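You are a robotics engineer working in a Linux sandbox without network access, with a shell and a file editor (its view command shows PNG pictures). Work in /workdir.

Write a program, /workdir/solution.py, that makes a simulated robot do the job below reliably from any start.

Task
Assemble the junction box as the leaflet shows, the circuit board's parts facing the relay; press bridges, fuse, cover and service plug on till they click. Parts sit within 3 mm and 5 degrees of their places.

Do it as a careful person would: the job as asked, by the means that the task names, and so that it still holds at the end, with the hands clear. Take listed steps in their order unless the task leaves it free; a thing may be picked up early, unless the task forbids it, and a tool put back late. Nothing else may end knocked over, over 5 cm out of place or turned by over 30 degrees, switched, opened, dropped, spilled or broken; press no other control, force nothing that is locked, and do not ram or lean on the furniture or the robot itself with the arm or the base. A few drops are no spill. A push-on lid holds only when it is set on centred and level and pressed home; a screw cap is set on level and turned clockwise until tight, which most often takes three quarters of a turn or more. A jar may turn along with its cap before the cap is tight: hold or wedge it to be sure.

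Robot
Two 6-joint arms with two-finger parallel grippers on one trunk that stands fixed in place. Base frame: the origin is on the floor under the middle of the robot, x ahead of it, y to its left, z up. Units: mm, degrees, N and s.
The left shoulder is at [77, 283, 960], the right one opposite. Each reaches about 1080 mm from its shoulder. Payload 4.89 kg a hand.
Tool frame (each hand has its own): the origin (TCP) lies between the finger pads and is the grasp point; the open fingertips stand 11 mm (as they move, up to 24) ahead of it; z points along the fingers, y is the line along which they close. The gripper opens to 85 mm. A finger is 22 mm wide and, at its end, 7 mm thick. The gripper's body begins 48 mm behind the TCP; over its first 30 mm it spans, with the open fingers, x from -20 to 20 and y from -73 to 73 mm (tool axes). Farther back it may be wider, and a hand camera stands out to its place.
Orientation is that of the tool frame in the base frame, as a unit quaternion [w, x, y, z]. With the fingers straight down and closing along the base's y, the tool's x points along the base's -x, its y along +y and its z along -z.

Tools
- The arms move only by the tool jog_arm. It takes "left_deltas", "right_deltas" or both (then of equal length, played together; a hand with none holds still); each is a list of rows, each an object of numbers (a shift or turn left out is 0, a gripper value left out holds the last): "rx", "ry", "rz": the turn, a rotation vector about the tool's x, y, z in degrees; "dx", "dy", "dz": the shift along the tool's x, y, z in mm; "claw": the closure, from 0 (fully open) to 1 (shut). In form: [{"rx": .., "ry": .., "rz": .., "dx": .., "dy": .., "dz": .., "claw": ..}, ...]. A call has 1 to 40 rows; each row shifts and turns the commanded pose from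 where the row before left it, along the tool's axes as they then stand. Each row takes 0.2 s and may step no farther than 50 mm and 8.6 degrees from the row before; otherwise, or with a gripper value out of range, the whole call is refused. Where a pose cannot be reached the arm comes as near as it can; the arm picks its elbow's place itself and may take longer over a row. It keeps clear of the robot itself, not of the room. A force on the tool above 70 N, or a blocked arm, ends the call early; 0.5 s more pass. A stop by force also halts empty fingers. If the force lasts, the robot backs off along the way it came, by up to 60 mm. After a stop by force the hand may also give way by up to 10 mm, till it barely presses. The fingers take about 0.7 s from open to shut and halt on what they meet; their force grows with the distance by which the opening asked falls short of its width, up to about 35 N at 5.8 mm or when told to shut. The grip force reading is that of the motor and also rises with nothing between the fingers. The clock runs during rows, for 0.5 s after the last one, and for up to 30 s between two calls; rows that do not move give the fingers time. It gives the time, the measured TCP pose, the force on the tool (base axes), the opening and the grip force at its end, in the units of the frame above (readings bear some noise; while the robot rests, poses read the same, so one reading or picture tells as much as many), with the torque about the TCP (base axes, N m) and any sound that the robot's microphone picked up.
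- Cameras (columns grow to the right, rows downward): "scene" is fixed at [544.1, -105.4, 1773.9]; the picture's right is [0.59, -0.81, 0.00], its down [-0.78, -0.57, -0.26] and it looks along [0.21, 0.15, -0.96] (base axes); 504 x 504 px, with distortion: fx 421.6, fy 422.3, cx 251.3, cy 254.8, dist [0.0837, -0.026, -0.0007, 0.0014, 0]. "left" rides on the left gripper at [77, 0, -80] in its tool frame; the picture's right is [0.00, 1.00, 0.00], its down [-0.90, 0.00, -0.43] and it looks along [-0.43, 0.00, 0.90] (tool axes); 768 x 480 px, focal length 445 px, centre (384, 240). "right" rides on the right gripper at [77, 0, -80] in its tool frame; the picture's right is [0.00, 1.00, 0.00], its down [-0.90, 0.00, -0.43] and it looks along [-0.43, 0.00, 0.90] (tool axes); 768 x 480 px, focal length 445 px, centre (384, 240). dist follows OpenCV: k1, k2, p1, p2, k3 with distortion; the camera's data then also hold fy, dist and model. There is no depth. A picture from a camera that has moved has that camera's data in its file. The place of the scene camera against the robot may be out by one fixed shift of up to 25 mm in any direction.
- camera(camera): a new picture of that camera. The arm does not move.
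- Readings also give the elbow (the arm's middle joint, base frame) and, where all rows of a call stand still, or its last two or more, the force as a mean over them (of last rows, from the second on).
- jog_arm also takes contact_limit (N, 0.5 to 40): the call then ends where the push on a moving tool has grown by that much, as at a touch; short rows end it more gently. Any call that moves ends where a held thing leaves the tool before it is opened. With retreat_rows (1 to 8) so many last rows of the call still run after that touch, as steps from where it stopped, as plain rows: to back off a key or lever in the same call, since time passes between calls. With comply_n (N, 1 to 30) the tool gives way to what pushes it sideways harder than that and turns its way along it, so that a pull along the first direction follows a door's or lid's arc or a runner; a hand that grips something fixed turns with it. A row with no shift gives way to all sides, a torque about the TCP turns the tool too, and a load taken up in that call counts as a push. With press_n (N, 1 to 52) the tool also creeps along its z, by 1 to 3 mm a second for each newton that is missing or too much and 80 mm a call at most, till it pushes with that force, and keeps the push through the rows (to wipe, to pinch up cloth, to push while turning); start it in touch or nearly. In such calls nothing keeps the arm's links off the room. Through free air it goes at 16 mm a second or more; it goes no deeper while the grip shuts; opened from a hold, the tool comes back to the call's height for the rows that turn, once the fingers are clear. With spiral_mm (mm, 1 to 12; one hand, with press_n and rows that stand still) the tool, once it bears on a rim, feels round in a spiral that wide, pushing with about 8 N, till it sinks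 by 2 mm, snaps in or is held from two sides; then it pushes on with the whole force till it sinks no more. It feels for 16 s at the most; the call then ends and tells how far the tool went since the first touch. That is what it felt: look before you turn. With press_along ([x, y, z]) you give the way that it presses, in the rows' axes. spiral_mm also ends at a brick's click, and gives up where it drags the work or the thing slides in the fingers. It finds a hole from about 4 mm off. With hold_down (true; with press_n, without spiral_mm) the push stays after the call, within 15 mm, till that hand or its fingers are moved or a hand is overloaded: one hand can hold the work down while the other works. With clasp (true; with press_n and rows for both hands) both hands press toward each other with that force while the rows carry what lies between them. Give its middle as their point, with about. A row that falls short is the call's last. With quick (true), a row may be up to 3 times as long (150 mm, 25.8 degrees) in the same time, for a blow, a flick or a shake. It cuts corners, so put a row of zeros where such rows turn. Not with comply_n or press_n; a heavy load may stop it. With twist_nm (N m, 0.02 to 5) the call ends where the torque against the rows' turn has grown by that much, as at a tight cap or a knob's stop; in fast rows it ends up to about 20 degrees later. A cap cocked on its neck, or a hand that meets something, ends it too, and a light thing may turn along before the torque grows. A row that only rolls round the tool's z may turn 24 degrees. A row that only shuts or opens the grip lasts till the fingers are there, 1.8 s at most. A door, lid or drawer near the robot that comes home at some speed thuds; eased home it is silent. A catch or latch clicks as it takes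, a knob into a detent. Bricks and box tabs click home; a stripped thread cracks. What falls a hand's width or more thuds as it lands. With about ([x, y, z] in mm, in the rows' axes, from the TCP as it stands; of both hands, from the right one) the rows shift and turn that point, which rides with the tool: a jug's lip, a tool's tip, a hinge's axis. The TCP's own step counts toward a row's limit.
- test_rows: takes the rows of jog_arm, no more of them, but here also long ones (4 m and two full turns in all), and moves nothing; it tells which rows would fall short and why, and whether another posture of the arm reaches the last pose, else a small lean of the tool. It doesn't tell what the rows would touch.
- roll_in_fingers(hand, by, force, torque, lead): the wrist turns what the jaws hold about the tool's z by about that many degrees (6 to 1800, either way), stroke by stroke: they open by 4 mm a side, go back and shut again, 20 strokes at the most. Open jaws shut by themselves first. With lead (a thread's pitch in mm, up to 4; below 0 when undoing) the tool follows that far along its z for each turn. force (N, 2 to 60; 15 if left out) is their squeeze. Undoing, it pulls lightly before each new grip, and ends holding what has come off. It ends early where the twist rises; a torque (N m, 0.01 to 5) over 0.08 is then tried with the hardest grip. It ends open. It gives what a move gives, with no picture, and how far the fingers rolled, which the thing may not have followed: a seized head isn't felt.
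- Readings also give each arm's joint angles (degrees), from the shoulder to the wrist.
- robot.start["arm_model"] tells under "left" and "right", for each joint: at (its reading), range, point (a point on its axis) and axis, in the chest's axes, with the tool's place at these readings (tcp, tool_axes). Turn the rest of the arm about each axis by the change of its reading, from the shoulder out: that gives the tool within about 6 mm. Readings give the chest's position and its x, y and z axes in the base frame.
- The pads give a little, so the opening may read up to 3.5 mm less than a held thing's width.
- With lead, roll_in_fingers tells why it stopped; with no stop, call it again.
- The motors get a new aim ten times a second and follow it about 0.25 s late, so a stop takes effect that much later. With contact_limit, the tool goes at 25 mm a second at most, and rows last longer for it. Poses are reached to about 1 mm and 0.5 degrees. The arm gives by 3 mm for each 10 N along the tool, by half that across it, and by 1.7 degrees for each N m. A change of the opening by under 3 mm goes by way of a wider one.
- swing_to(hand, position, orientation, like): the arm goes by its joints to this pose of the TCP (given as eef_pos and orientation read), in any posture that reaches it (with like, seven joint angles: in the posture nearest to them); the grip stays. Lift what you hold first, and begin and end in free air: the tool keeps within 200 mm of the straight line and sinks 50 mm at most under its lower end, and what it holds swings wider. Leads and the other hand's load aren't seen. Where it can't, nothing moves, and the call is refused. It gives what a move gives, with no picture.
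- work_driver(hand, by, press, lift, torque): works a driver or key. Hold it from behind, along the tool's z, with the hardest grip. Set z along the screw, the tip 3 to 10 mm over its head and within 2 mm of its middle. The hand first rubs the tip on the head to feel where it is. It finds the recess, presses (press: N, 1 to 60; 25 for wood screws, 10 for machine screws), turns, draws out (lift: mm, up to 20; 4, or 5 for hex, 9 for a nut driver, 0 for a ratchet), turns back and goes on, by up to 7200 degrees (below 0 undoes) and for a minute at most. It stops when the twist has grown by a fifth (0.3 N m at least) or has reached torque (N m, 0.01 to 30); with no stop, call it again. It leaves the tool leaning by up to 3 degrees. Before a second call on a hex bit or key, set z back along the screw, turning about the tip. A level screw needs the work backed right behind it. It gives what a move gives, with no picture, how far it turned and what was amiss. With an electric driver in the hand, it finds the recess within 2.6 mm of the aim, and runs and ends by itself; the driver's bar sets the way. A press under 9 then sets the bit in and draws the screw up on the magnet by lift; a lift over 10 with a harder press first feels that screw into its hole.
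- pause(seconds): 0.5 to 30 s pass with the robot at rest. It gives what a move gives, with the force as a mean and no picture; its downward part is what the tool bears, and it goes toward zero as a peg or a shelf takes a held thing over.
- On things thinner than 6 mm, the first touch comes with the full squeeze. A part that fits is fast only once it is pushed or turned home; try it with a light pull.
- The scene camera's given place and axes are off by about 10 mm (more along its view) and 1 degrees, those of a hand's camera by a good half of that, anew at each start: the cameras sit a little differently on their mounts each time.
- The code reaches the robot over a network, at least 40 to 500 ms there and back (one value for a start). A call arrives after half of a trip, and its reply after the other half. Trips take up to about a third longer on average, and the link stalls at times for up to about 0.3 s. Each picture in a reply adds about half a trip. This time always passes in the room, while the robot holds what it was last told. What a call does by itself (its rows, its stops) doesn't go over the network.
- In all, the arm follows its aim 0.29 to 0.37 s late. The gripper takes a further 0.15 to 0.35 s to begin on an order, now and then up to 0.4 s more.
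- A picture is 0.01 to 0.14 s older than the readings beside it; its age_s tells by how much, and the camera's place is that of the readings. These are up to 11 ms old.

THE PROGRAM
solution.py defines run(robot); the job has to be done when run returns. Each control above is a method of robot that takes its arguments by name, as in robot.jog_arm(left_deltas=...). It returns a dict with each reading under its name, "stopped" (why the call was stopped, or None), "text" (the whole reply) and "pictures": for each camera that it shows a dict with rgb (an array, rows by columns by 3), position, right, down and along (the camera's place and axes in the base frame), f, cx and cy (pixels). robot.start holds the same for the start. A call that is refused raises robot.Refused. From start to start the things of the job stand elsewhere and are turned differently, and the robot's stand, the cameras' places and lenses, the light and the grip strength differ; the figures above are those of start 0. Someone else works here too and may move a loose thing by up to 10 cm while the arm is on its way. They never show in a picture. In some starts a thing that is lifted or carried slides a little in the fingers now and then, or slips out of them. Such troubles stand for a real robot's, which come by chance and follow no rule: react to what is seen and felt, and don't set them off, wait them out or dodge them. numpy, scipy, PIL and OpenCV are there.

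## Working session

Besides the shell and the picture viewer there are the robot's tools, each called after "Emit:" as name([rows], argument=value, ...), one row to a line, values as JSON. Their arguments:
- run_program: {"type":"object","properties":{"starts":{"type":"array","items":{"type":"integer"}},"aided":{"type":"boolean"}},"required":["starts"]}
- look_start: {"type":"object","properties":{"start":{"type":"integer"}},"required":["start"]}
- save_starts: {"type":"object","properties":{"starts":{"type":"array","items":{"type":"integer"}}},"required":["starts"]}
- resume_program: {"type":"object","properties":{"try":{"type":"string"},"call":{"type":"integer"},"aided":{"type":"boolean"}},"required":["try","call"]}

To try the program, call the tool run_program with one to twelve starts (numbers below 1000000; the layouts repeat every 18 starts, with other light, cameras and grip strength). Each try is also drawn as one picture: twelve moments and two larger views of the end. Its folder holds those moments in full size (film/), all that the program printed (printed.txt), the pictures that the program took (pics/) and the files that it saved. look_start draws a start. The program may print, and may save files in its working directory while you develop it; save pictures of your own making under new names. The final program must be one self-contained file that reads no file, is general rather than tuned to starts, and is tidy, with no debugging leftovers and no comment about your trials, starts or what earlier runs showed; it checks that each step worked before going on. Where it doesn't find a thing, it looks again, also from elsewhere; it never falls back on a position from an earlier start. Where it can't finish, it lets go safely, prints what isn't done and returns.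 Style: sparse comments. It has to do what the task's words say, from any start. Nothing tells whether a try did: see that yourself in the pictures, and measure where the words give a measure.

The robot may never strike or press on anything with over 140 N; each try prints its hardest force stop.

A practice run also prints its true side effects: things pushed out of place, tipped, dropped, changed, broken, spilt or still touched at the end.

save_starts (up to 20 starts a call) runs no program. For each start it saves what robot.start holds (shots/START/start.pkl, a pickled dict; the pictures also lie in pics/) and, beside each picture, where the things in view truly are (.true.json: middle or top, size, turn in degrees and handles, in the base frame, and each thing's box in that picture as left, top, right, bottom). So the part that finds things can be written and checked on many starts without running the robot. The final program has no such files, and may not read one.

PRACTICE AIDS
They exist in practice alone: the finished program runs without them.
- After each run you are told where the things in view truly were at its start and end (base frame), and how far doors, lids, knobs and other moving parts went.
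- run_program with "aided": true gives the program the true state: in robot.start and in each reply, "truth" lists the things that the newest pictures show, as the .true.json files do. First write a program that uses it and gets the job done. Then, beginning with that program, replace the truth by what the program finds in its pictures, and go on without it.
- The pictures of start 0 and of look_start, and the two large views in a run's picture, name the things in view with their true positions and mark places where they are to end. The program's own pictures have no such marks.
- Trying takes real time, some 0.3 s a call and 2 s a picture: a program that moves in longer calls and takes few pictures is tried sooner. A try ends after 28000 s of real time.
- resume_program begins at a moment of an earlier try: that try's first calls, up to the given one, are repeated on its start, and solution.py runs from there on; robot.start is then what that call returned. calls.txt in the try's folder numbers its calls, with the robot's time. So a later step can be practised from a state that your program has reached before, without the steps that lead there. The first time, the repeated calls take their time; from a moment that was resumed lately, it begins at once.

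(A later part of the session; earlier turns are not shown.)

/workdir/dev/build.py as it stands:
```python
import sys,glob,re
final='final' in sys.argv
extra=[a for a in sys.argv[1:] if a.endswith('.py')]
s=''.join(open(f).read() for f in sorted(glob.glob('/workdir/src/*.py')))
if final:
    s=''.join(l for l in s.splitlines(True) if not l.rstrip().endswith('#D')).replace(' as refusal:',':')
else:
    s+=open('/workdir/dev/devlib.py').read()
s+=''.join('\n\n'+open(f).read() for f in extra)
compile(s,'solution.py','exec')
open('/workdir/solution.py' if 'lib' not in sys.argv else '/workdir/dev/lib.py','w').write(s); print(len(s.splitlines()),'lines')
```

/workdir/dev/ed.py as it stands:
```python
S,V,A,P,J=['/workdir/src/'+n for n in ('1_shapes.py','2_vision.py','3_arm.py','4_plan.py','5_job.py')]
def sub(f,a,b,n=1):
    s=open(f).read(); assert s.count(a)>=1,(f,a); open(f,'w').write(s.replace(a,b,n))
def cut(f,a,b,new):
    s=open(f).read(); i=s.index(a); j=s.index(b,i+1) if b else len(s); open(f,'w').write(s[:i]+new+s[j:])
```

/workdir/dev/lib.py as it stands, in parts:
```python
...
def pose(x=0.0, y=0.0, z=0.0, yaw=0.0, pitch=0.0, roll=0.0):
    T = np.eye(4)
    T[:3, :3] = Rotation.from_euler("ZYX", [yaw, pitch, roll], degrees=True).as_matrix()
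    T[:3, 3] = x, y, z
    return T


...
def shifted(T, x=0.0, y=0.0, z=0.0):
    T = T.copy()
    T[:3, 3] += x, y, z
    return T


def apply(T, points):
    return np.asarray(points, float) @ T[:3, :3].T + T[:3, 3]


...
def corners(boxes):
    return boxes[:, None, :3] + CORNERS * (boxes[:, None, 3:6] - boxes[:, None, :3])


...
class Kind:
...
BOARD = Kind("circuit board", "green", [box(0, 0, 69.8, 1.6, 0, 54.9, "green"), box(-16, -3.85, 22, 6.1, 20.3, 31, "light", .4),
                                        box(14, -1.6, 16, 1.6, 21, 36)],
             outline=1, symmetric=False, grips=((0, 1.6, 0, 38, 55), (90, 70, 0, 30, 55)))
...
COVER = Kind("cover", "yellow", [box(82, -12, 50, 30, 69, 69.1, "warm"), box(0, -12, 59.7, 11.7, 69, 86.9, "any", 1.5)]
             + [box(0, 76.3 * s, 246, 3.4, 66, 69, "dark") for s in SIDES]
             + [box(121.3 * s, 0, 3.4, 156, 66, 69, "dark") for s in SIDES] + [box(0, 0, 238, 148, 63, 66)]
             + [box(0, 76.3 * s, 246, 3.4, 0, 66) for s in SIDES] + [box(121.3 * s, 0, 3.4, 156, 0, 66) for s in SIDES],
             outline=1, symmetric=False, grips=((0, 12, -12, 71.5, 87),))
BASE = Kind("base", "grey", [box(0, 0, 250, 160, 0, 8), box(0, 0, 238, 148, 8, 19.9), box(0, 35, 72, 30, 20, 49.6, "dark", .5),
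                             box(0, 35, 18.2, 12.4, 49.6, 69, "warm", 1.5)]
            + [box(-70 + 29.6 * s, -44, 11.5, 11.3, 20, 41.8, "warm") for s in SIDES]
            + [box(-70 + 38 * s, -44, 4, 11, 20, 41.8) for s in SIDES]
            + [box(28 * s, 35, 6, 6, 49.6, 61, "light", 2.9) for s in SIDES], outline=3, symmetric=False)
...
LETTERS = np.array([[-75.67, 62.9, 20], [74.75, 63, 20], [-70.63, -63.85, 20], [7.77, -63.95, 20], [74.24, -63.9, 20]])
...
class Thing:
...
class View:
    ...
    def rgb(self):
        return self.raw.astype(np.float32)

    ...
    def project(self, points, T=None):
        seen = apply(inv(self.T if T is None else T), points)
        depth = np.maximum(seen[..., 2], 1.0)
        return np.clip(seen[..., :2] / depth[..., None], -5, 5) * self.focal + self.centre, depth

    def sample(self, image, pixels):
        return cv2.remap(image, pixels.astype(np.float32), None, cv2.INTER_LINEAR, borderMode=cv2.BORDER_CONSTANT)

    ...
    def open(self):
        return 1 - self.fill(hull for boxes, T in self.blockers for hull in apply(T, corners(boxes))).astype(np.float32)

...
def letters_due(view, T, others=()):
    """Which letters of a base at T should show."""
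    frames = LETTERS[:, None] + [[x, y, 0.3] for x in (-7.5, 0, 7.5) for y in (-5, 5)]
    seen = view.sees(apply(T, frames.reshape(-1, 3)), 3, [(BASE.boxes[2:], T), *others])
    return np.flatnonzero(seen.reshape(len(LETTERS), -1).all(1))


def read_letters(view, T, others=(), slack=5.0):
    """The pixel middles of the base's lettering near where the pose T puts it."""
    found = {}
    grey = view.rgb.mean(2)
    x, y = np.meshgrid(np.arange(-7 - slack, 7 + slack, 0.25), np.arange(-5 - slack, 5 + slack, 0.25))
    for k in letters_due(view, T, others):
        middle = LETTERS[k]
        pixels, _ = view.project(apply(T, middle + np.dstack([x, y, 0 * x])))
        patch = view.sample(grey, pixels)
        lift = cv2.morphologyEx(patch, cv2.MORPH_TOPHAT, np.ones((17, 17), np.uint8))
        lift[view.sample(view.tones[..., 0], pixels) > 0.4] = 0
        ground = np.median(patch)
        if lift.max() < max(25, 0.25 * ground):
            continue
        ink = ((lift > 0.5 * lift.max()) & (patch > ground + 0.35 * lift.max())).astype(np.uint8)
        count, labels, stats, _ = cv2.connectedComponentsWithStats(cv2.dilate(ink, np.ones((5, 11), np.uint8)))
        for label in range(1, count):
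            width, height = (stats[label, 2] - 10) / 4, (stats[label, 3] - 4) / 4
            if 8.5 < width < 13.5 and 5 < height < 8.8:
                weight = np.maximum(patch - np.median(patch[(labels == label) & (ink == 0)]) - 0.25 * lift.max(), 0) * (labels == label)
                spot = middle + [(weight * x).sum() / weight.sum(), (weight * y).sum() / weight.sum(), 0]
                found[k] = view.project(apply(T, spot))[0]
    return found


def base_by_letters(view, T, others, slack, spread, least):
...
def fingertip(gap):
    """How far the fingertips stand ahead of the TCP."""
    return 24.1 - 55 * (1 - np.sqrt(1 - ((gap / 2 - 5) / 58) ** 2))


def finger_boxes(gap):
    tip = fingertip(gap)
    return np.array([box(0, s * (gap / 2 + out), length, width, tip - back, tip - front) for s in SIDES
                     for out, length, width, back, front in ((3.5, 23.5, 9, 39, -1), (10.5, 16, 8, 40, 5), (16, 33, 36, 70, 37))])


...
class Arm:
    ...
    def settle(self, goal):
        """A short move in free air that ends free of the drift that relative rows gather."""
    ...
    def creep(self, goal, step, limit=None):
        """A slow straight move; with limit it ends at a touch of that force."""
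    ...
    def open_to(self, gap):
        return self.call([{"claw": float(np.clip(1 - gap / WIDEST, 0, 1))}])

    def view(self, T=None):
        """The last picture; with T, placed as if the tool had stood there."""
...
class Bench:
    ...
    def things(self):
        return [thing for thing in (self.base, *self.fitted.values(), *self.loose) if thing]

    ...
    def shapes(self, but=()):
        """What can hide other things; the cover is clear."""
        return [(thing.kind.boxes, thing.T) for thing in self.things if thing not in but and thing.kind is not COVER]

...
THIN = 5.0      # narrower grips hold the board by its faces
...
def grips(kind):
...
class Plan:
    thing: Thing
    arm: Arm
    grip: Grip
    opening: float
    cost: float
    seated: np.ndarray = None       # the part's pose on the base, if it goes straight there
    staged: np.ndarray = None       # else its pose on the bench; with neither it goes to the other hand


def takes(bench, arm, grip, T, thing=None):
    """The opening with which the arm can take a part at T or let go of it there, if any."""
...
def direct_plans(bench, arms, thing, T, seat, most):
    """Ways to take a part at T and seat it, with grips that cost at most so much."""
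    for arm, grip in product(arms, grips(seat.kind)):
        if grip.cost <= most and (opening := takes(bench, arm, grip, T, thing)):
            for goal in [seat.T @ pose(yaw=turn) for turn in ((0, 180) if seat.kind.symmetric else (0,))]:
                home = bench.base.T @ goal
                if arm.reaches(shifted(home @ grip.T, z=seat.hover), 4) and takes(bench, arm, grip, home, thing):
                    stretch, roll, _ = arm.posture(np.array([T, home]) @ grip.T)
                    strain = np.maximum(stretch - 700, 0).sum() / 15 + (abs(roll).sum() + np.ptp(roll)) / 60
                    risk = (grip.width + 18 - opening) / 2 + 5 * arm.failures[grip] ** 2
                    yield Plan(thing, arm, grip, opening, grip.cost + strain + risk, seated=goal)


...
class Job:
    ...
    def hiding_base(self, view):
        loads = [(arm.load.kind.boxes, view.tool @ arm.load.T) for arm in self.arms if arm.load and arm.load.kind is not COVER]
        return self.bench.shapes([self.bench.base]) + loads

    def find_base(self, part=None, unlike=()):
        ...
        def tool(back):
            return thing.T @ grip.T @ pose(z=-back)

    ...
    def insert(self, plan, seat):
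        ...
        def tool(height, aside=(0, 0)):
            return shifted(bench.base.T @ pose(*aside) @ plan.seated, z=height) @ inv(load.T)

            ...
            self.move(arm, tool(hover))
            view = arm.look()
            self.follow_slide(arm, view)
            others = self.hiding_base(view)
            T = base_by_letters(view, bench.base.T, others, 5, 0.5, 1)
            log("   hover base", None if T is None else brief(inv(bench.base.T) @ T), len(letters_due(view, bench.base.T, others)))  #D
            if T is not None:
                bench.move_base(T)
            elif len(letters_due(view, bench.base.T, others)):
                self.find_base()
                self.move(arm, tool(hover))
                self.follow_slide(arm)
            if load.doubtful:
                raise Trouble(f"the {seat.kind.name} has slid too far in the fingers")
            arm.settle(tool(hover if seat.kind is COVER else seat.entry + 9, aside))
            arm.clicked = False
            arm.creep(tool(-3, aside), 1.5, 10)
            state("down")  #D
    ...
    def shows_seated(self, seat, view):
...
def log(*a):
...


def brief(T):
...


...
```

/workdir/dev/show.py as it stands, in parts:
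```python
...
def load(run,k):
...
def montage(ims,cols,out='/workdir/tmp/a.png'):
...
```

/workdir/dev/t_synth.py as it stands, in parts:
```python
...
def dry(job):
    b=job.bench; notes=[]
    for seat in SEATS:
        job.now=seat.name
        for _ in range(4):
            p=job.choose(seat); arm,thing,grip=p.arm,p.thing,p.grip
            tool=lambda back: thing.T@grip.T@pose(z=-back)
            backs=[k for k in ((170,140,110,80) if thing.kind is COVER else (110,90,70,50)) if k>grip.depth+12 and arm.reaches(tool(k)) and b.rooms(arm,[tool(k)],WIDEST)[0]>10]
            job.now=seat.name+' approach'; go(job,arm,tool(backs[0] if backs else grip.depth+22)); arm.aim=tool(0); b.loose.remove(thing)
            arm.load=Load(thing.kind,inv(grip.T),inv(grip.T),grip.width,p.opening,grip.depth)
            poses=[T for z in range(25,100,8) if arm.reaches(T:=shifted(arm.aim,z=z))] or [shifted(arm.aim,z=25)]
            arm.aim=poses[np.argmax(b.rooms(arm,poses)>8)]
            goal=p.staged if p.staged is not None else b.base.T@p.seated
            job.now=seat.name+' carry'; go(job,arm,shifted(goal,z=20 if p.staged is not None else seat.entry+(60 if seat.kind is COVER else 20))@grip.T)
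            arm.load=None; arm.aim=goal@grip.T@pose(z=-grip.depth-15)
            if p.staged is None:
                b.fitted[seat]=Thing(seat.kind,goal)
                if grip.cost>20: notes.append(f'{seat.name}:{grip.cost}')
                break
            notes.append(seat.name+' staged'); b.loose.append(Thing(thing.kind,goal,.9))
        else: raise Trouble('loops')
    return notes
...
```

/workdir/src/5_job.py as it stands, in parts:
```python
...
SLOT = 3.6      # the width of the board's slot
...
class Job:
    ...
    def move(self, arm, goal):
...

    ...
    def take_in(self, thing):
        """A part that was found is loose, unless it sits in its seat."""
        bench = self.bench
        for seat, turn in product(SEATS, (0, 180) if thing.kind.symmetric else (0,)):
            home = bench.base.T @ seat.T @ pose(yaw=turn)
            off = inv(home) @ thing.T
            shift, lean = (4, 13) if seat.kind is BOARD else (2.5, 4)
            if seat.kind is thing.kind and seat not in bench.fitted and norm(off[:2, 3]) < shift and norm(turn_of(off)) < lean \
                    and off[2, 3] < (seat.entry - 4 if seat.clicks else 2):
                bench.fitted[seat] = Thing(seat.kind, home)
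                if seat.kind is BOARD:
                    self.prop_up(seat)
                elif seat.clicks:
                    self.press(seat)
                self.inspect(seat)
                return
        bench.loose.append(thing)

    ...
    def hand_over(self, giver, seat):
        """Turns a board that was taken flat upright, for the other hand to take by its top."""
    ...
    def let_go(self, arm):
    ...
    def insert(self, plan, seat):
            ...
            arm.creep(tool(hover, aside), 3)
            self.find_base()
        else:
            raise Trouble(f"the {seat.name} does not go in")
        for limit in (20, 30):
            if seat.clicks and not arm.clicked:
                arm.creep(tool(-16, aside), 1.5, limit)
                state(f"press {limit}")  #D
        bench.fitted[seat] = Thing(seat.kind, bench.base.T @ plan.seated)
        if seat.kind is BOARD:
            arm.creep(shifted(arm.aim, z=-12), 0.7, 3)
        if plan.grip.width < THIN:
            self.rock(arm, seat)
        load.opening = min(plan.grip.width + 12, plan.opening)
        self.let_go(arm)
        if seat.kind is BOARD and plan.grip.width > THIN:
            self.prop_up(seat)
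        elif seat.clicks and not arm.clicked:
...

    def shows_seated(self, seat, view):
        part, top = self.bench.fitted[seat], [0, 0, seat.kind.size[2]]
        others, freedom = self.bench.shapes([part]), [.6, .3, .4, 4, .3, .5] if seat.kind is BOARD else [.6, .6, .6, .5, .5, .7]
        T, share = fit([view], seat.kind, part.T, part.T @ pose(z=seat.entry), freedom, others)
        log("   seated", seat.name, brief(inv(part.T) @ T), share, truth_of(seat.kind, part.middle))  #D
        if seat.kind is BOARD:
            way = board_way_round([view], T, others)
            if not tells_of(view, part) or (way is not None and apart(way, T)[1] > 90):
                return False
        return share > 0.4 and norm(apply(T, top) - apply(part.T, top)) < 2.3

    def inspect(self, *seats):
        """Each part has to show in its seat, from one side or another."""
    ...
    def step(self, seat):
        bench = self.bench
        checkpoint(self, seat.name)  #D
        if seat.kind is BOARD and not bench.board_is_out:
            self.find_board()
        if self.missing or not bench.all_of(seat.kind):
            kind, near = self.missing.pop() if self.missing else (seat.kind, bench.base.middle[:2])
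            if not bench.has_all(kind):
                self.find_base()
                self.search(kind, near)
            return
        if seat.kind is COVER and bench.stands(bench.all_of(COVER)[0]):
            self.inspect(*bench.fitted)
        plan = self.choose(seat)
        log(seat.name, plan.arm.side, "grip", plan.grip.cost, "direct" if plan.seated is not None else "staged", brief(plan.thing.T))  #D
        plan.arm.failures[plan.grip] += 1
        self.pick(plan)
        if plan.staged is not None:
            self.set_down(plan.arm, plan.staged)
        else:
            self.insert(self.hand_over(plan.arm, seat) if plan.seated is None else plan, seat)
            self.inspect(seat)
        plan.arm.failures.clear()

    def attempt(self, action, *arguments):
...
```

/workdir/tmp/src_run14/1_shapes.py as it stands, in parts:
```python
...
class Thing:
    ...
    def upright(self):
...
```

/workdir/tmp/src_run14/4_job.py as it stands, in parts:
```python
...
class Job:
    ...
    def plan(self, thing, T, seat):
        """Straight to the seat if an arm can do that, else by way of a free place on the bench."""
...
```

```bash
cd /workdir && sed -n 318,425p src/2_vision.py; cat dev/devlib.py | head -70; ls -d runs/* | wc -l; du -sh runs
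```

```text
    hit = crossed(boxes, points, eye, 0.3 + 2 * boxes[owner, 6:7])
    hit[np.arange(len(owner)), owner] = False
    seen = ~hit.any(1) & view.sees(apply(T, points), 6, others)

    # An outline against another box of the same tint does not show.
    pixels, depth = view.project(apply(T, points))
    beside = pixels + normals * (2 + boxes[owner, 6] * view.focal / depth)[:, None]
    rays = apply(inv(T) @ view.T, np.c_[(beside - view.centre) / view.focal, np.ones(len(owner))] * 2000)
    same = (boxes[owner, None, 7:] == boxes[None, :, 7:]).all(2)
    seen &= ~(crossed(boxes, rays, eye) & same).any(1)
    return points[seen], normals[seen], boxes[owner[seen]]


def edge_strengths(view, pixels, normals, tints, reach):
    """Steps along each normal, and how strongly the colour changes there as the box's tint asks."""
    steps = np.arange(-reach - 3, reach + 3.01, 0.5)
    lines = pixels[:, None] + steps[:, None] * normals[:, None]
    side = normals[:, None, ::-1] * [-1.5, 1.5]
    profile = sum(view.sample(view.rgb, lines + k * side) for k in (-1, 0, 1)) / 3
    change = profile[:, 4:-6] - profile[:, 6:-4]
    strength = np.where(tints.any(1)[:, None], (change * tints[:, None]).sum(2), norm(change, axis=2))

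    # At the edge of a coloured box the hue changes too, which it does not between its faces.
    hues = tints - tints.mean(1, keepdims=True)
    hue = (np.log(profile + 6) * hues[:, None]).sum(2)
    turn = np.clip((hue[:, :-10] - hue[:, 10:]) / 0.2, 0.15, 1)
    return steps[5:-5], np.maximum(strength, 0) * np.where(norm(hues, axis=1, keepdims=True) > 0.1, turn, 1)


def nearest_edges(steps, strength):
    before, here, after = strength[:, :-2], strength[:, 1:-1], strength[:, 2:]
    merit = here * ((here >= before) & (here > after)) * np.exp(-0.5 * (steps[1:-1] / steps[-2]) ** 2)
    best = np.arange(len(strength)), merit.argmax(1)
    bend = np.minimum(before[best] - 2 * here[best] + after[best], -1e-6)
    return steps[1:-1][best[1]] + np.clip(0.25 * (before[best] - after[best]) / bend, -0.3, 0.3), merit[best]


def fit(views, kind, T, frame, freedom, others=(), search=2.0):
    """Moves a pose about frame's axes (freedom: likely shifts and turns) till its outlines lie on edges.

    It first searches that many times as far as is likely. Gives the pose and the share of the outline found."""
    freedom = np.array(freedom, float)
    basis = np.eye(6)[freedom > 0] * freedom[freedom > 0, None]
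    inner = inv(frame) @ T
    x = np.zeros(len(basis))

    def placed(x):
        return frame @ screw(x @ basis) @ inner

    def across(view, points, normals, owners, T):
        pixels, depth = view.project(apply(T, points))
        return pixels + normals * (owners[:, 6] * view.focal / depth)[:, None]

    def edges(span, reach):
        T, nudged = placed(x), [placed(x + 0.01 * step) for step in np.eye(len(x))]
        found = []
        for view in views:
            outline = outline_points(view, kind.boxes, T, others)
            if len(outline[1]):
                pixels = across(view, *outline, T)
                slopes = np.stack([((across(view, *outline, N) - pixels) * outline[1]).sum(1) / 0.01 for N in nudged], 1)
                found.append((view, pixels, outline[1], outline[2][:, 7:], slopes))
        if sum(len(sight[1]) for sight in found) < 12:
            return None
        slopes = np.vstack([sight[4] for sight in found])
        reach = min(reach + int(span * abs(slopes).sum(1).max()), 60)
        profiles = [edge_strengths(*sight[:4], reach) for sight in found]
        return slopes, profiles[0][0], np.vstack([profile[1] for profile in profiles])

    for span in (search, search / 4) if search else ():
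        if not (seen := edges(span, 2)):
            return T, 0.0
        slopes, steps, strength = seen
        tries = np.array(list(product(np.linspace(-span, span, int(6000 ** (1 / len(x))) // 2 * 2 + 1), repeat=len(x))))
        coarse = np.median(abs(slopes).sum(1)) * (tries[1, -1] - tries[0, -1])
        evidence = cv2.dilate(np.clip((strength - 2) / 8, 0, 1).astype(np.float32), np.ones((1, 2 * int(coarse / 2 + 1) + 1), np.uint8))
        evidence = cv2.GaussianBlur(evidence, (9, 1), 1.5)
        columns = np.clip(np.round(2 * (tries @ slopes.T - steps[0])).astype(int), 0, len(steps) - 1)
        scores = evidence[np.arange(len(slopes)), columns].mean(1) - 0.004 * ((x + tries) ** 2).sum(1)
        x = x + tries[scores.argmax()]

    share = 0.0
    for reach in (3, 2, 2):
        if not (seen := edges(0, reach)):
            return T, 0.0
        slopes, (offsets, merit) = seen[0], nearest_edges(*seen[1:])
        sharp = np.clip((merit - 2) / 8, 0, 1)
        step = np.zeros(len(x))
        for scale in (reach, reach / 2, reach / 3, reach / 4, reach / 4):
            weights = sharp / (1 + ((offsets - slopes @ step) / scale) ** 2)
            step = np.linalg.solve((slopes.T * weights) @ slopes + 2 * np.eye(len(x)), (slopes.T * weights) @ offsets - 2 * x)
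        x = x + step
        share = float(np.mean((abs(offsets - slopes @ step) < 1.1) & (sharp > 0.3)))
    return placed(x), share


def level_evidence(view, kind, T, others=()):
    """The share of a shape's outline that lies on edges, counting most the edges that tell its height."""
    points, normals, owners = outline_points(view, kind.boxes, T, others)
    if len(points) < 8:
        return 0.0
    pixels, depth = view.project(apply(T, points))
    telling = abs(((view.project(apply(shifted(T, z=1), points))[0] - pixels) * normals).sum(1)) ** 2 + 0.002
    pixels += normals * (owners[:, 6] * view.focal / depth)[:, None]
    offsets, merit = nearest_edges(*edge_strengths(view, pixels, normals, owners[:, 7:], 3))
    return np.average(np.clip((merit - 2) / 10, 0, 1) * np.exp(-0.5 * (offsets / 1.5) ** 2), weights=telling)




import pickle as _pk, time as _time
_STATE = {"n": 0, "meta": [], "robot": None, "truth": {}}
np.set_printoptions(suppress=True, linewidth=200, precision=2)


def log(*a):
    print(*[round(float(x), 2) if isinstance(x, (float, np.floating)) else x for x in a], flush=True, file=_STATE.setdefault("log", None) or _STATE.update(log=open("log.txt", "w")) or _STATE["log"])


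def brief(T):
    return np.r_[T[:3, 3], Rotation.from_matrix(T[:3, :3]).as_euler("ZYX", degrees=True)].round(1)


def log_things(bench):
    for t in bench.things:
        log("   thing", t.kind.name, brief(t.T), t.score)


def keep(arm, view):
    job = _STATE.get("job")
    _STATE["meta"].append(dict(side=arm.side, given=view.given, mount=arm.mount, tool=view.tool, gap=arm.gap, focal=view.focal,
                               held=arm.load and (arm.load.kind.name, arm.load.T), clock=arm.readings["clock"],
                               floor=job and job.bench.floor,
                               truth=_STATE["truth"], things=job and [(t.kind.name, t.T, t.score) for t in job.bench.things]))
    log(f"      [look {len(_STATE['meta']) - 1} at {arm.readings['clock']}]")
    _pk.dump(_STATE["meta"], open("meta.pkl", "wb"))


def _truth(kind):
    tr = _STATE["truth"]
    tr = tr["things"] if isinstance(tr, dict) else tr
    return [t for t in tr if kind.name in t["name"] and "holder" not in t["name"]]


def truth_of(kind, near=None):
    c = _truth(kind)
    if near is not None and c:
        t = min(c, key=lambda t: norm(near - t["centre"]))
        return f"TRUE {(t['centre'] - near).round(1)} tilt {t['tilt']}"
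    return "TRUE " + str([(t["centre"], t["yaw"], t["tilt"]) for t in c])


def truth_held(arm):
    return truth_of(arm.load.kind, apply(arm.view().tool @ arm.load.T, arm.load.kind.middle))


Arm.force = property(lambda self: np.array(self.readings[self.side + "_ft_force"]))


_KINDS = {k.name: k for k in (CONTACTOR, BRIDGE, FUSE, RESISTOR, RELAY, BOARD, PLUG, COVER, BASE, HOLDER, EMPTY_HOLDER, LEAFLET)}


def checkpoint(job, name):
    b = job.bench
    pack = lambda t: (t.kind.name, t.T, t.score, t.blur)
    if any(a.load for a in job.arms):
        return
    _STATE.setdefault("checks", []).append(dict(
        name=name, clock=job.arms[0].readings["clock"], looks=len(_STATE["meta"]), outline=b.outline, floor=b.floor, base=pack(b.base), loose=[pack(t) for t in b.loose],
        fitted={s.name: pack(t) for s, t in b.fitted.items()}, out=b.board_is_out, missing=[(k.name, p) for k, p in job.missing],
        arms=[(a.mount, a.camera, a.aim) for a in job.arms], readings={k: v for k, v in job.arms[0].readings.items() if k not in ("pictures", "truth")},
        start={k: v for k, v in _STATE.setdefault("start", job.arms[0].robot.start).items() if k in ("arm_model", "chest position")}))
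    _pk.dump(_STATE["checks"], open("checks.pkl", "wb"))


def restore(robot, path, k):
    c = _pk.load(open(path, "rb"))[k]
    pictures = _pk.load(open("/workdir/shots/0/start.pkl", "rb"))["pictures"]
103
4.7G	runs
```

```bash
cd /workdir && cat > dev/t_letters.py <<'EOF'
"""letters through the cover: read rate and misses"""
import sys,glob,pickle,os; sys.path.insert(0,'/workdir/dev')
from show import *
import lib
def cases():
    if os.path.exists('/workdir/tmp/lcases.pkl') and 'new' not in sys.argv: return pickle.load(open('/workdir/tmp/lcases.pkl','rb'))
    out=[]
    for d in sorted(glob.glob('/workdir/runs/0[2-9][0-9]_start*')):
        r=int(d.split('/')[-1][:3])
        if r<25 or r in (28,29,31) or not os.path.exists(d+'/meta.pkl'): continue
        meta=pickle.load(open(d+'/meta.pkl','rb'))
        for k,m in enumerate(meta):
            th=m['things'] or []
            base=[T for n,T,s in th if n=='base']
            if not base: continue
            on=[1 for n,T,s in th if n=='cover' and norm(T[:2,3]-base[0][:2,3])<5]
            held=m['held'] and m['held'][0]=='cover' and norm((m['tool']@m['held'][1])[:2,3]-base[0][:2,3])<10
            if on or held: out.append((f'{r}.{d.split("start")[1]}',k,'held' if held else 'on'))
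    pickle.dump(out,open('/workdir/tmp/lcases.pkl','wb')); return out
def setup(run,k):
    v=load(run,k); base=[t for t in v.things if t.kind is BASE][0]
    others=[(t.kind.boxes,t.T) for t in v.things if t is not base and t.kind is not COVER]
    if v.held and v.held.kind is not COVER: others.append((v.held.kind.boxes,v.tool@v.held.T))
    return v,base.T,others
if __name__=='__main__':
    tot=Counter(); bad=[]
    for run,k,how in cases():
        v,T,others=setup(run,k); due=letters_due(v,T,others); got=read_letters(v,T,others,5)
        if not len(due): continue
        err=[norm(v.project(apply(T,LETTERS[j]))[0]-p)*v.project(apply(T,LETTERS[j]))[1]/v.focal for j,p in got.items()]
        tot[how,'views']+=1; tot[how,'due']+=len(due); tot[how,'read']+=len(got); tot[how,'far']+=sum(e>2.2 for e in err); tot[how,'none']+=not got
        tot[how,'lt2']+=len(due)>=2 and len(got)<2
        if not got or max(err)>2.2: bad.append((run,k,how,len(due),np.round(err,1).tolist()))
    print(sorted(tot.items())); [print(b) for b in bad]
EOF
python3 dev/build.py lib; time python3 dev/t_letters.py new
```

```text
2204 lines
[(('held', 'due'), 39), (('held', 'far'), np.int64(0)), (('held', 'lt2'), 0), (('held', 'none'), 8), (('held', 'read'), 31), (('held', 'views'), 39), (('on', 'due'), 422), (('on', 'far'), np.int64(16)), (('on', 'lt2'), 26), (('on', 'none'), 16), (('on', 'read'), 342), (('on', 'views'), 180)]
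('25.0', 95, 'on', 3, [])
('25.3', 79, 'on', 3, [0.3, 1.7, 2.3])
('25.3', 80, 'on', 2, [2.7, 2.2])
('25.3', 84, 'on', 2, [3.0, 1.9])
('25.3', 85, 'on', 3, [0.4, 2.6, 2.7])
('25.3', 86, 'on', 3, [3.1, 2.7, 4.2])
('26.10', 97, 'on', 2, [0.1, 3.3])
('26.8', 82, 'on', 1, [])
('27.16', 89, 'on', 1, [])
('27.17', 87, 'on', 3, [0.7, 2.4, 0.9])
('27.17', 93, 'on', 2, [1.6, 2.5])
('27.33', 189, 'held', 1, [])
('27.33', 190, 'held', 1, [])
('27.33', 263, 'held', 1, [])
('27.33', 264, 'held', 1, [])
('27.33', 273, 'held', 1, [])
('27.33', 274, 'held', 1, [])
('30.101', 93, 'on', 3, [])
('30.102', 75, 'on', 3, [])
('30.102', 76, 'on', 3, [])
('30.105', 106, 'on', 3, [])
('30.106', 96, 'on', 3, [])
('30.107', 80, 'on', 3, [])
('30.108', 88, 'on', 3, [])
('30.109', 87, 'on', 1, [2.3])
('30.109', 92, 'on', 3, [0.4, 2.7, 0.7])
('30.110', 92, 'on', 2, [2.5, 0.5])
('33.225', 83, 'on', 3, [])
('33.225', 84, 'on', 3, [])
('33.225', 86, 'on', 1, [])
('34.224', 86, 'on', 3, [])
('34.226', 81, 'on', 3, [])
('34.233', 84, 'held', 1, [])
('34.233', 85, 'held', 1, [])
('34.233', 93, 'on', 3, [0.4, 0.2, 2.7])
('34.233', 102, 'on', 3, [])
real	0m18.532s
user	0m16.983s
sys	0m1.910s
```

```bash
cd /workdir && cat > tmp/lp.py <<'EOF'
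import sys; sys.path.insert(0,'/workdir/dev')
from t_letters import *
ims=[]
x, y = np.meshgrid(np.arange(-12,12,.25), np.arange(-10,10,.25))
for run,k,how in cases():
    v,T,others=setup(run,k); due=letters_due(v,T,others); got=read_letters(v,T,others,5)
    for j in due:
        if j not in got:
            p=v.sample(v.rgb.mean(2),v.project(apply(T,LETTERS[j]+np.dstack([x,y,0*x])))[0])
            lift=cv2.morphologyEx(p,cv2.MORPH_TOPHAT,np.ones((17,17),np.uint8))
            im=np.clip((p-np.median(p))*3+100,0,255).astype(np.uint8)[::-1].copy()
            cv2.putText(im,f'{lift.max():.0f}/{np.median(p):.0f}',(1,10),0,.35,255,1); ims.append(np.pad(im,2))
print(len(ims)); montage(ims[:90],12)
EOF
python3 tmp/lp.py
```

```text
88
```

View /workdir/tmp/a.png

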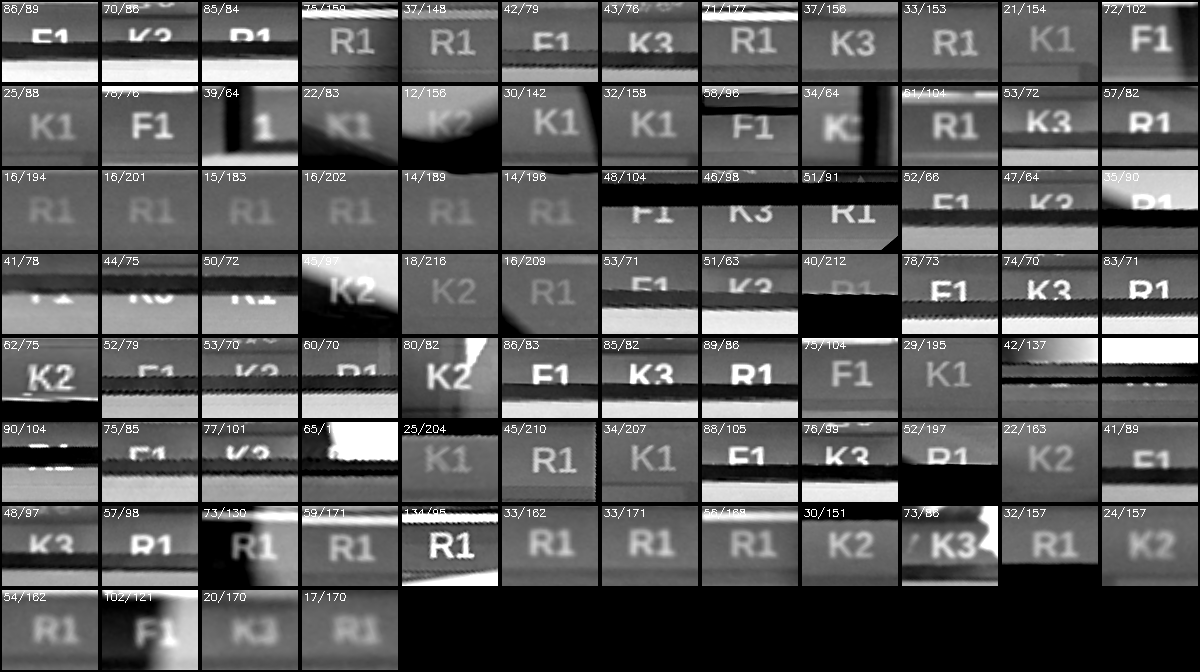

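```bash
cd /workdir && PYTHONPATH=dev python3 - <<'EOF'
from ed import *
sub(V,'''        ground = np.median(patch)
        if lift.max() < max(25, 0.25 * ground):
            continue
        ink = ((lift > 0.5 * lift.max()) & (patch > ground + 0.35 * lift.max())).astype(np.uint8)
        count, labels, stats, _ = cv2.connectedComponentsWithStats(cv2.dilate(ink, np.ones((5, 11), np.uint8)))
        for label in range(1, count):
            width, height = (stats[label, 2] - 10) / 4, (stats[label, 3] - 4) / 4
            if 8.5 < width < 13.5 and 5 < height < 8.8:
                weight = np.maximum(patch - np.median(patch[(labels == label) & (ink == 0)]) - 0.25 * lift.max(), 0) * (labels == label)
                spot = middle + [(weight * x).sum() / weight.sum(), (weight * y).sum() / weight.sum(), 0]
                found[k] = view.project(apply(T, spot))[0]
''','''        ground = np.median(patch)
        # Glare on the cover leaves the lettering faint.
        for peak in lift.max() * np.array([1, 0.6, 0.35]):
            if k in found or peak < (11 if ground > 130 else max(20, 0.2 * ground)):
                break
            ink = ((lift > 0.5 * peak) & (patch > ground + 0.35 * peak)).astype(np.uint8)
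            count, labels, stats, _ = cv2.connectedComponentsWithStats(cv2.dilate(ink, np.ones((5, 11), np.uint8)))
            for label in range(1, count):
                width, height = (stats[label, 2] - 10) / 4, (stats[label, 3] - 4) / 4
                if 8.5 < width < 13.5 and 5 < height < 8.8:
                    weight = np.maximum(patch - np.median(patch[(labels == label) & (ink == 0)]) - 0.25 * peak, 0) * (labels == label)
                    spot = middle + [(weight * x).sum() / weight.sum(), (weight * y).sum() / weight.sum(), 0]
                    found[k] = view.project(apply(T, spot))[0]
''')
sub(J,'''        loads = [(arm.load.kind.boxes, view.tool @ arm.load.T) for arm in self.arms if arm.load and arm.load.kind is not COVER]
        return self.bench.shapes([self.bench.base]) + loads
''','''        things = [*self.bench.things[1:], *(Thing(arm.load.kind, view.tool @ arm.load.T) for arm in self.arms if arm.load)]
        return [(COVER_TRIM if thing.kind is COVER else thing.kind.boxes, thing.T) for thing in things]
''')
sub(S,'''BASE = Kind("base"''','''COVER_TRIM = COVER.boxes[:6]    # label, handle and rim, which are not clear
BASE = Kind("base"''')
sub(J,'''            elif len(letters_due(view, bench.base.T, others)):
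''','''            elif len(letters_due(view, bench.base.T, others)) and sum(self.shows_seated(other, view) for other in bench.fitted) < 3:
''')
EOF
cp dev/lib.py tmp/lib_old.py; python3 dev/build.py lib; grep -n "base_by_letters\|read_letters" src/*.py | cut -c1-150
python3 - <<'EOF'
import re
s=open('/workdir/dev/t_letters.py').read()
s=s.replace("others=[(t.kind.boxes,t.T) for t in v.things if t is not base and t.kind is not COVER]","others=[(COVER_TRIM if t.kind is COVER else t.kind.boxes,t.T) for t in v.things if t is not base]").replace("if v.held and v.held.kind is not COVER: others.append((v.held.kind.boxes,","if v.held: others.append((COVER_TRIM if v.held.kind is COVER else v.held.kind.boxes,")
open('/workdir/dev/t_letters.py','w').write(s)
EOF
python3 dev/t_letters.py; python3 tmp/lp.py
```

```text
2207 lines
src/2_vision.py:433:def read_letters(view, T, others=(), slack=5.0):
src/2_vision.py:460:def base_by_letters(view, T, others, slack, spread, least):
src/2_vision.py:462:    letters = read_letters(view, T, others, slack)
src/5_job.py:82:            seen = [(arm, view, *letter) for arm, view in views for letter in read_letters(view, bench.base.T, slack=slack).items()]
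src/5_job.py:141:            T = base_by_letters(view, bench.base.T, others, 5, 5, 2)
src/5_job.py:144:                found = [T for guess in [bench.base.T, *guesses] if (T := base_by_letters(view, guess, others, 15, 15, 2)) is not Non
src/5_job.py:145:                T = base_by_letters(view, found[0], others, 5, 5, 2) if found else None
src/5_job.py:415:            T = base_by_letters(view, bench.base.T, others, 5, 0.5, 1)
[(('held', 'due'), 39), (('held', 'far'), np.int64(0)), (('held', 'lt2'), 0), (('held', 'none'), 0), (('held', 'read'), 39), (('held', 'views'), 39), (('on', 'due'), 357), (('on', 'far'), np.int64(16)), (('on', 'lt2'), 7), (('on', 'none'), 6), (('on', 'read'), 335), (('on', 'views'), 158)]
('25.0', 95, 'on', 3, [])
('25.3', 79, 'on', 3, [0.3, 1.7, 2.3])
('25.3', 80, 'on', 2, [2.7, 2.2])
('25.3', 84, 'on', 2, [3.0, 1.9])
('25.3', 85, 'on', 3, [0.4, 2.6, 2.7])
('25.3', 86, 'on', 3, [3.1, 2.7, 4.2])
('26.10', 97, 'on', 2, [0.1, 3.3])
('26.8', 90, 'on', 3, [0.9, 3.8, 0.3])
('27.17', 93, 'on', 2, [1.6, 2.5])
('30.102', 75, 'on', 2, [])
('30.102', 76, 'on', 3, [])
('30.102', 77, 'on', 3, [1.3, 4.1, 0.7])
('30.107', 80, 'on', 3, [])
('30.109', 87, 'on', 1, [2.3])
('30.109', 92, 'on', 3, [0.4, 2.7, 0.7])
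('30.110', 92, 'on', 2, [2.5, 0.5])
('33.225', 83, 'on', 3, [])
('33.225', 84, 'on', 3, [])
22
```

View /workdir/tmp/a.png

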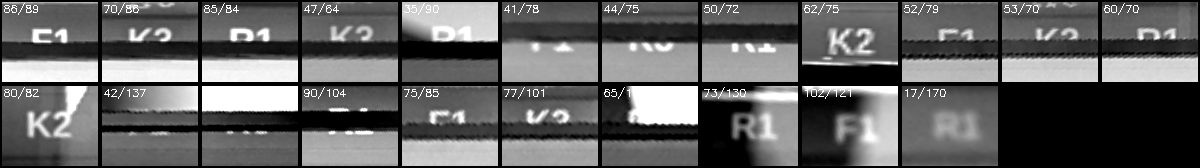

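```bash
cd /workdir && PYTHONPATH=dev python3 - <<'EOF'
from ed import *
sub(V,"[[x, y, 0.3] for x in (-7.5, 0, 7.5) for y in (-5, 5)]","[[x, y, 0.3] for x in np.linspace(-7.5, 7.5, 5) for y in np.linspace(-5, 5, 4)]")
EOF
python3 dev/build.py lib; python3 dev/t_letters.py | head -1; cat > tmp/lfp.py <<'EOF'
import sys; sys.path.insert(0,'/workdir/dev'); sys.path.insert(0,'/workdir/tmp')
from t_letters import *
import lib_old
from multiprocessing import Pool
def one(d):
    tot=Counter(); bad=[]
    run=f'{int(d.split("/")[-1][:3])}.{d.split("start")[1]}'
    meta=pickle.load(open(d+'/meta.pkl','rb'))
    for k,m in enumerate(meta):
        if not m['things'] or k<8 or not any(n=='base' for n,_,_ in m['things']): continue
        v,T,others=setup(run,k)
        if k<19: T=next(t for n,t,_ in meta[21]['things'] if n=='base')
        for slack in (5,15,26) if k<19 else (5,15):
          for name,f in (('old',lib_old.read_letters),('new',read_letters)):
            got=f(v,T,others,slack); cal='cal' if k<19 else 'job'
            err={j:norm(v.project(apply(T,LETTERS[j]))[0]-p)*v.project(apply(T,LETTERS[j]))[1]/v.focal for j,p in got.items()}
            tot[cal,slack,name,'read']+=len(got); tot[cal,slack,name,'far']+=int(sum(e>4 for e in err.values()))
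            if name=='new' and slack==5 and any(e>4 for e in err.values()): bad.append((run,k,{int(j):round(float(e),1) for j,e in err.items()}))
    return tot,bad
if __name__=='__main__':
    res=Pool(4).map(one,sorted(glob.glob('/workdir/runs/03[034]_start*')))
    tot=sum((r[0] for r in res),Counter()); [print(k,v) for k,v in sorted(tot.items())]; [print(b) for r in res for b in r[1]]
EOF
time python3 tmp/lfp.py
```

```text
2207 lines
[(('held', 'due'), 39), (('held', 'far'), np.int64(0)), (('held', 'lt2'), 0), (('held', 'none'), 0), (('held', 'read'), 39), (('held', 'views'), 39), (('on', 'due'), 340), (('on', 'far'), np.int64(16)), (('on', 'lt2'), 1), (('on', 'none'), 0), (('on', 'read'), 335), (('on', 'views'), 152)]
('cal', 5, 'new', 'read') 909
('cal', 5, 'old', 'read') 905
('cal', 15, 'new', 'read') 909
('cal', 15, 'old', 'read') 904
('cal', 26, 'new', 'read') 909
('cal', 26, 'old', 'read') 901
('job', 5, 'new', 'far') 9
('job', 5, 'new', 'read') 1559
('job', 5, 'old', 'far') 8
('job', 5, 'old', 'read') 1516
('job', 15, 'new', 'far') 12
('job', 15, 'new', 'read') 1557
('job', 15, 'old', 'far') 9
('job', 15, 'old', 'read') 1498
('30.100', 19, {0: 5.4, 1: 4.8, 2: 5.9, 3: 5.5, 4: 5.3})
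('30.102', 77, {0: 1.3, 1: 4.1, 4: 0.7})
('34.226', 19, {0: 7.2, 1: 2.9, 2: 7.3, 3: 5.0, 4: 3.2})/workdir/tmp/lib_old.py:671: RuntimeWarning: invalid value encountered in scalar divide
  spot = middle + [(weight * x).sum() / weight.sum(), (weight * y).sum() / weight.sum(), 0]
/workdir/dev/lib.py:674: RuntimeWarning: invalid value encountered in scalar divide
  spot = middle + [(weight * x).sum() / weight.sum(), (weight * y).sum() / weight.sum(), 0]
/workdir/tmp/lib_old.py:671: RuntimeWarning: invalid value encountered in scalar divide
  spot = middle + [(weight * x).sum() / weight.sum(), (weight * y).sum() / weight.sum(), 0]
/workdir/dev/lib.py:674: RuntimeWarning: invalid value encountered in scalar divide
  spot = middle + [(weight * x).sum() / weight.sum(), (weight * y).sum() / weight.sum(), 0]

real	1m28.557s
user	2m38.981s
sys	0m7.135s
```

```bash
cd /workdir && PYTHONPATH=dev python3 - <<'EOF'
from ed import *
sub(V,'''                if 8.5 < width < 13.5 and 5 < height < 8.8:
''','''                if 8.5 < width < 13.5 and 5 < height < 8.8:
''')
sub(V,"weight = np.maximum(patch - np.median(patch[(labels == label) & (ink == 0)]) - 0.25 * peak, 0) * (labels == label)",
      "weight = np.maximum(patch - np.median(patch[(labels == label) & (ink == 0)]) - 0.25 * peak, 1e-6) * (labels == label)")
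sub(P,'''    staged: np.ndarray = None       # else its pose on the bench; with neither it goes to the other hand
''','''    staged: np.ndarray = None       # else its pose on the bench; with neither it goes to the other hand
    parked: bool = False            # the board goes into its slot the wrong way round, for a better grip
''')
sub(P,'''            for goal in [seat.T @ pose(yaw=turn) for turn in ((0, 180) if seat.kind.symmetric else (0,))]:
                home = bench.base.T @ goal
''','''            for turn in (0, 180) if seat.kind.symmetric or (seat.kind is BOARD and grip.width > THIN) else (0,):
                goal, parked = seat.T @ pose(yaw=turn), seat.kind is BOARD and turn > 0
                home = bench.base.T @ goal
''')
sub(P,"yield Plan(thing, arm, grip, opening, grip.cost + strain + risk, seated=goal)","yield Plan(thing, arm, grip, opening, grip.cost + strain + risk + 60 * parked, seated=goal, parked=parked)")
cut(J,'''        bench.fitted[seat] = Thing(seat.kind, bench.base.T @ plan.seated)
''','''    def shows_seated''','''        part = Thing(seat.kind, bench.base.T @ plan.seated, 0.9)
        if plan.parked:
            bench.loose.append(part)
        else:
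            bench.fitted[seat] = part
        if seat.kind is BOARD:
            arm.creep(shifted(arm.aim, z=-12), 0.7, 3)
        if plan.grip.width < THIN:
            self.rock(arm, part)
        load.opening = min(plan.grip.width + 12, plan.opening)
        self.let_go(arm)
        if seat.kind is BOARD and plan.grip.width > THIN:
            self.prop_up(part)
        elif seat.clicks and not arm.clicked:
            self.press(seat)

    def rock(self, arm, board):
        """The board tips toward its parts as far as its wide slot lets it, unless its foot stands against that wall.

        Loose fingers rock its top away, which levers the foot there, and bring it back upright."""
        arm.open_to(7)
        tool = inv(board.T) @ arm.T
        tip = apply(tool, corners(finger_boxes(arm.gap)))[..., 2].min() + 1
        arm.settle(board.T @ shifted(tool, y=2 - tool[1, 3]))
        for y, limit in ((tip * np.tan(np.radians(14)) - SLOT / 2 + arm.gap / 2, 3), (0.9 - arm.gap / 2, None)):
            arm.creep(board.T @ shifted(tool, y=y - tool[1, 3]), 1, limit)
            log("   rocked", round(y, 1), (inv(board.T) @ arm.T)[:3, 3].round(1), arm.gap, round(tip, 1), arm.force, bool(arm.readings["stopped"]))  #D
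        board.T = board.T @ pose(y=-1, roll=1)

    def way_to(self, part):
        """A hand that gets at a part on the base, and its pose there, if there is one."""
        return islice(((arm, part.T @ grip.T) for grip, arm in product(grips(part.kind), self.arms)
                       if grip.cost < 45 and takes(self.bench, arm, grip, part.T, part)), 1)

    def prop_up(self, board):
        """Sets the board upright where it leans in its slot."""
        for arm, tool in self.way_to(board):
            self.move(arm, shifted(tool, z=50))
            arm.open_to(28)
            arm.settle(shifted(tool, z=28))
            if not arm.creep(tool, 3, 4)["stopped"]:
                self.rock(arm, board)
                arm.open_to(14)
            arm.creep(shifted(arm.aim, z=35), 5)

    def press(self, seat):
        """Presses a part home with the shut fingertips."""
        part = self.bench.fitted[seat]
        for arm, tool in self.way_to(part):
            _, _, y, _, top = seat.kind.grips[0]
            tool[:3, 3] = apply(part.T, [0, y, top]) - fingertip(0) * tool[:3, 2]
            self.move(arm, shifted(tool, z=seat.entry + 25))
            arm.open_to(0)
            arm.settle(shifted(tool, z=seat.entry + 10))
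            arm.clicked = False
            arm.creep(shifted(tool, z=-20), 1.5, 40)
            log("   pressed", brief(inv(tool) @ arm.T), arm.readings["stopped"], arm.clicked)  #D
            arm.creep(shifted(tool, z=seat.entry + 25), 5)

''')
sub(J,"                    self.prop_up(seat)\n","                    self.prop_up(bench.fitted[seat])\n")
sub(J,'''            self.insert(self.hand_over(plan.arm, seat) if plan.seated is None else plan, seat)
            self.inspect(seat)
''','''            self.insert(self.hand_over(plan.arm, seat) if plan.seated is None else plan, seat)
        if seat in bench.fitted:
            self.inspect(seat)
''')
EOF
grep -n "def shows_seated" -B4 -A3 src/5_job.py; cat dev/ed.py; python3 dev/build.py lib
python3 - <<'EOF'
s=open('/workdir/dev/t_synth.py').read()
s=s.replace("            if p.staged is None:\n","            if p.staged is None and not p.parked:\n").replace("notes.append(seat.name+' staged')","notes.append(seat.name+(' parked' if p.parked else ' staged'))")
open('/workdir/dev/t_synth.py','w').write(s)
EOF
nproc; time (python3 dev/t_synth.py 4 5; python3 dev/t_synth.py 31 32)
```

```text
496-            arm.creep(shifted(tool, z=-20), 1.5, 40)
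497-            log("   pressed", brief(inv(tool) @ arm.T), arm.readings["stopped"], arm.clicked)  #D
498-            arm.creep(shifted(tool, z=seat.entry + 25), 5)
499-
500:    def shows_seated(self, seat, view):
501-        part, top = self.bench.fitted[seat], [0, 0, seat.kind.size[2]]
502-        others, freedom = self.bench.shapes([part]), [.6, .3, .4, 4, .3, .5] if seat.kind is BOARD else [.6, .6, .6, .5, .5, .7]
503-        T, share = fit([view], seat.kind, part.T, part.T @ pose(z=seat.entry), freedom, others)
S,V,A,P,J=['/workdir/src/'+n for n in ('1_shapes.py','2_vision.py','3_arm.py','4_plan.py','5_job.py')]
def sub(f,a,b,n=1):
    s=open(f).read(); assert s.count(a)>=1,(f,a); open(f,'w').write(s.replace(a,b,n))
def cut(f,a,b,new):
    s=open(f).read(); i=s.index(a); j=s.index(b,i+1) if b else len(s); open(f,'w').write(s[:i]+new+s[j:])
2213 lines
2
4 ok ['resistor:24', 'circuit board parked']
31 ok ['circuit board parked']
real	0m58.903s
user	0m58.941s
sys	0m0.312s
```

```bash
cd /workdir && cp dev/lib.py tmp/lib_snapshot.py && (nohup python3 dev/t_synth.py 100 220 > tmp/synth2.txt 2>&1 &) ; cat > tmp/force_edge.py <<'EOF'
_direct = direct_plans


def direct_plans(bench, arms, thing, T, seat, most):
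    plans = list(_direct(bench, arms, thing, T, seat, most))
    edge = [plan for plan in plans if plan.parked and T[2, 3] < bench.floor + 6.5]
    yield from [plan for plan in edge if plan.grip.cost > 64] or edge or plans
EOF
python3 dev/build.py tmp/force_edge.py
```

```text
2222 lines
```

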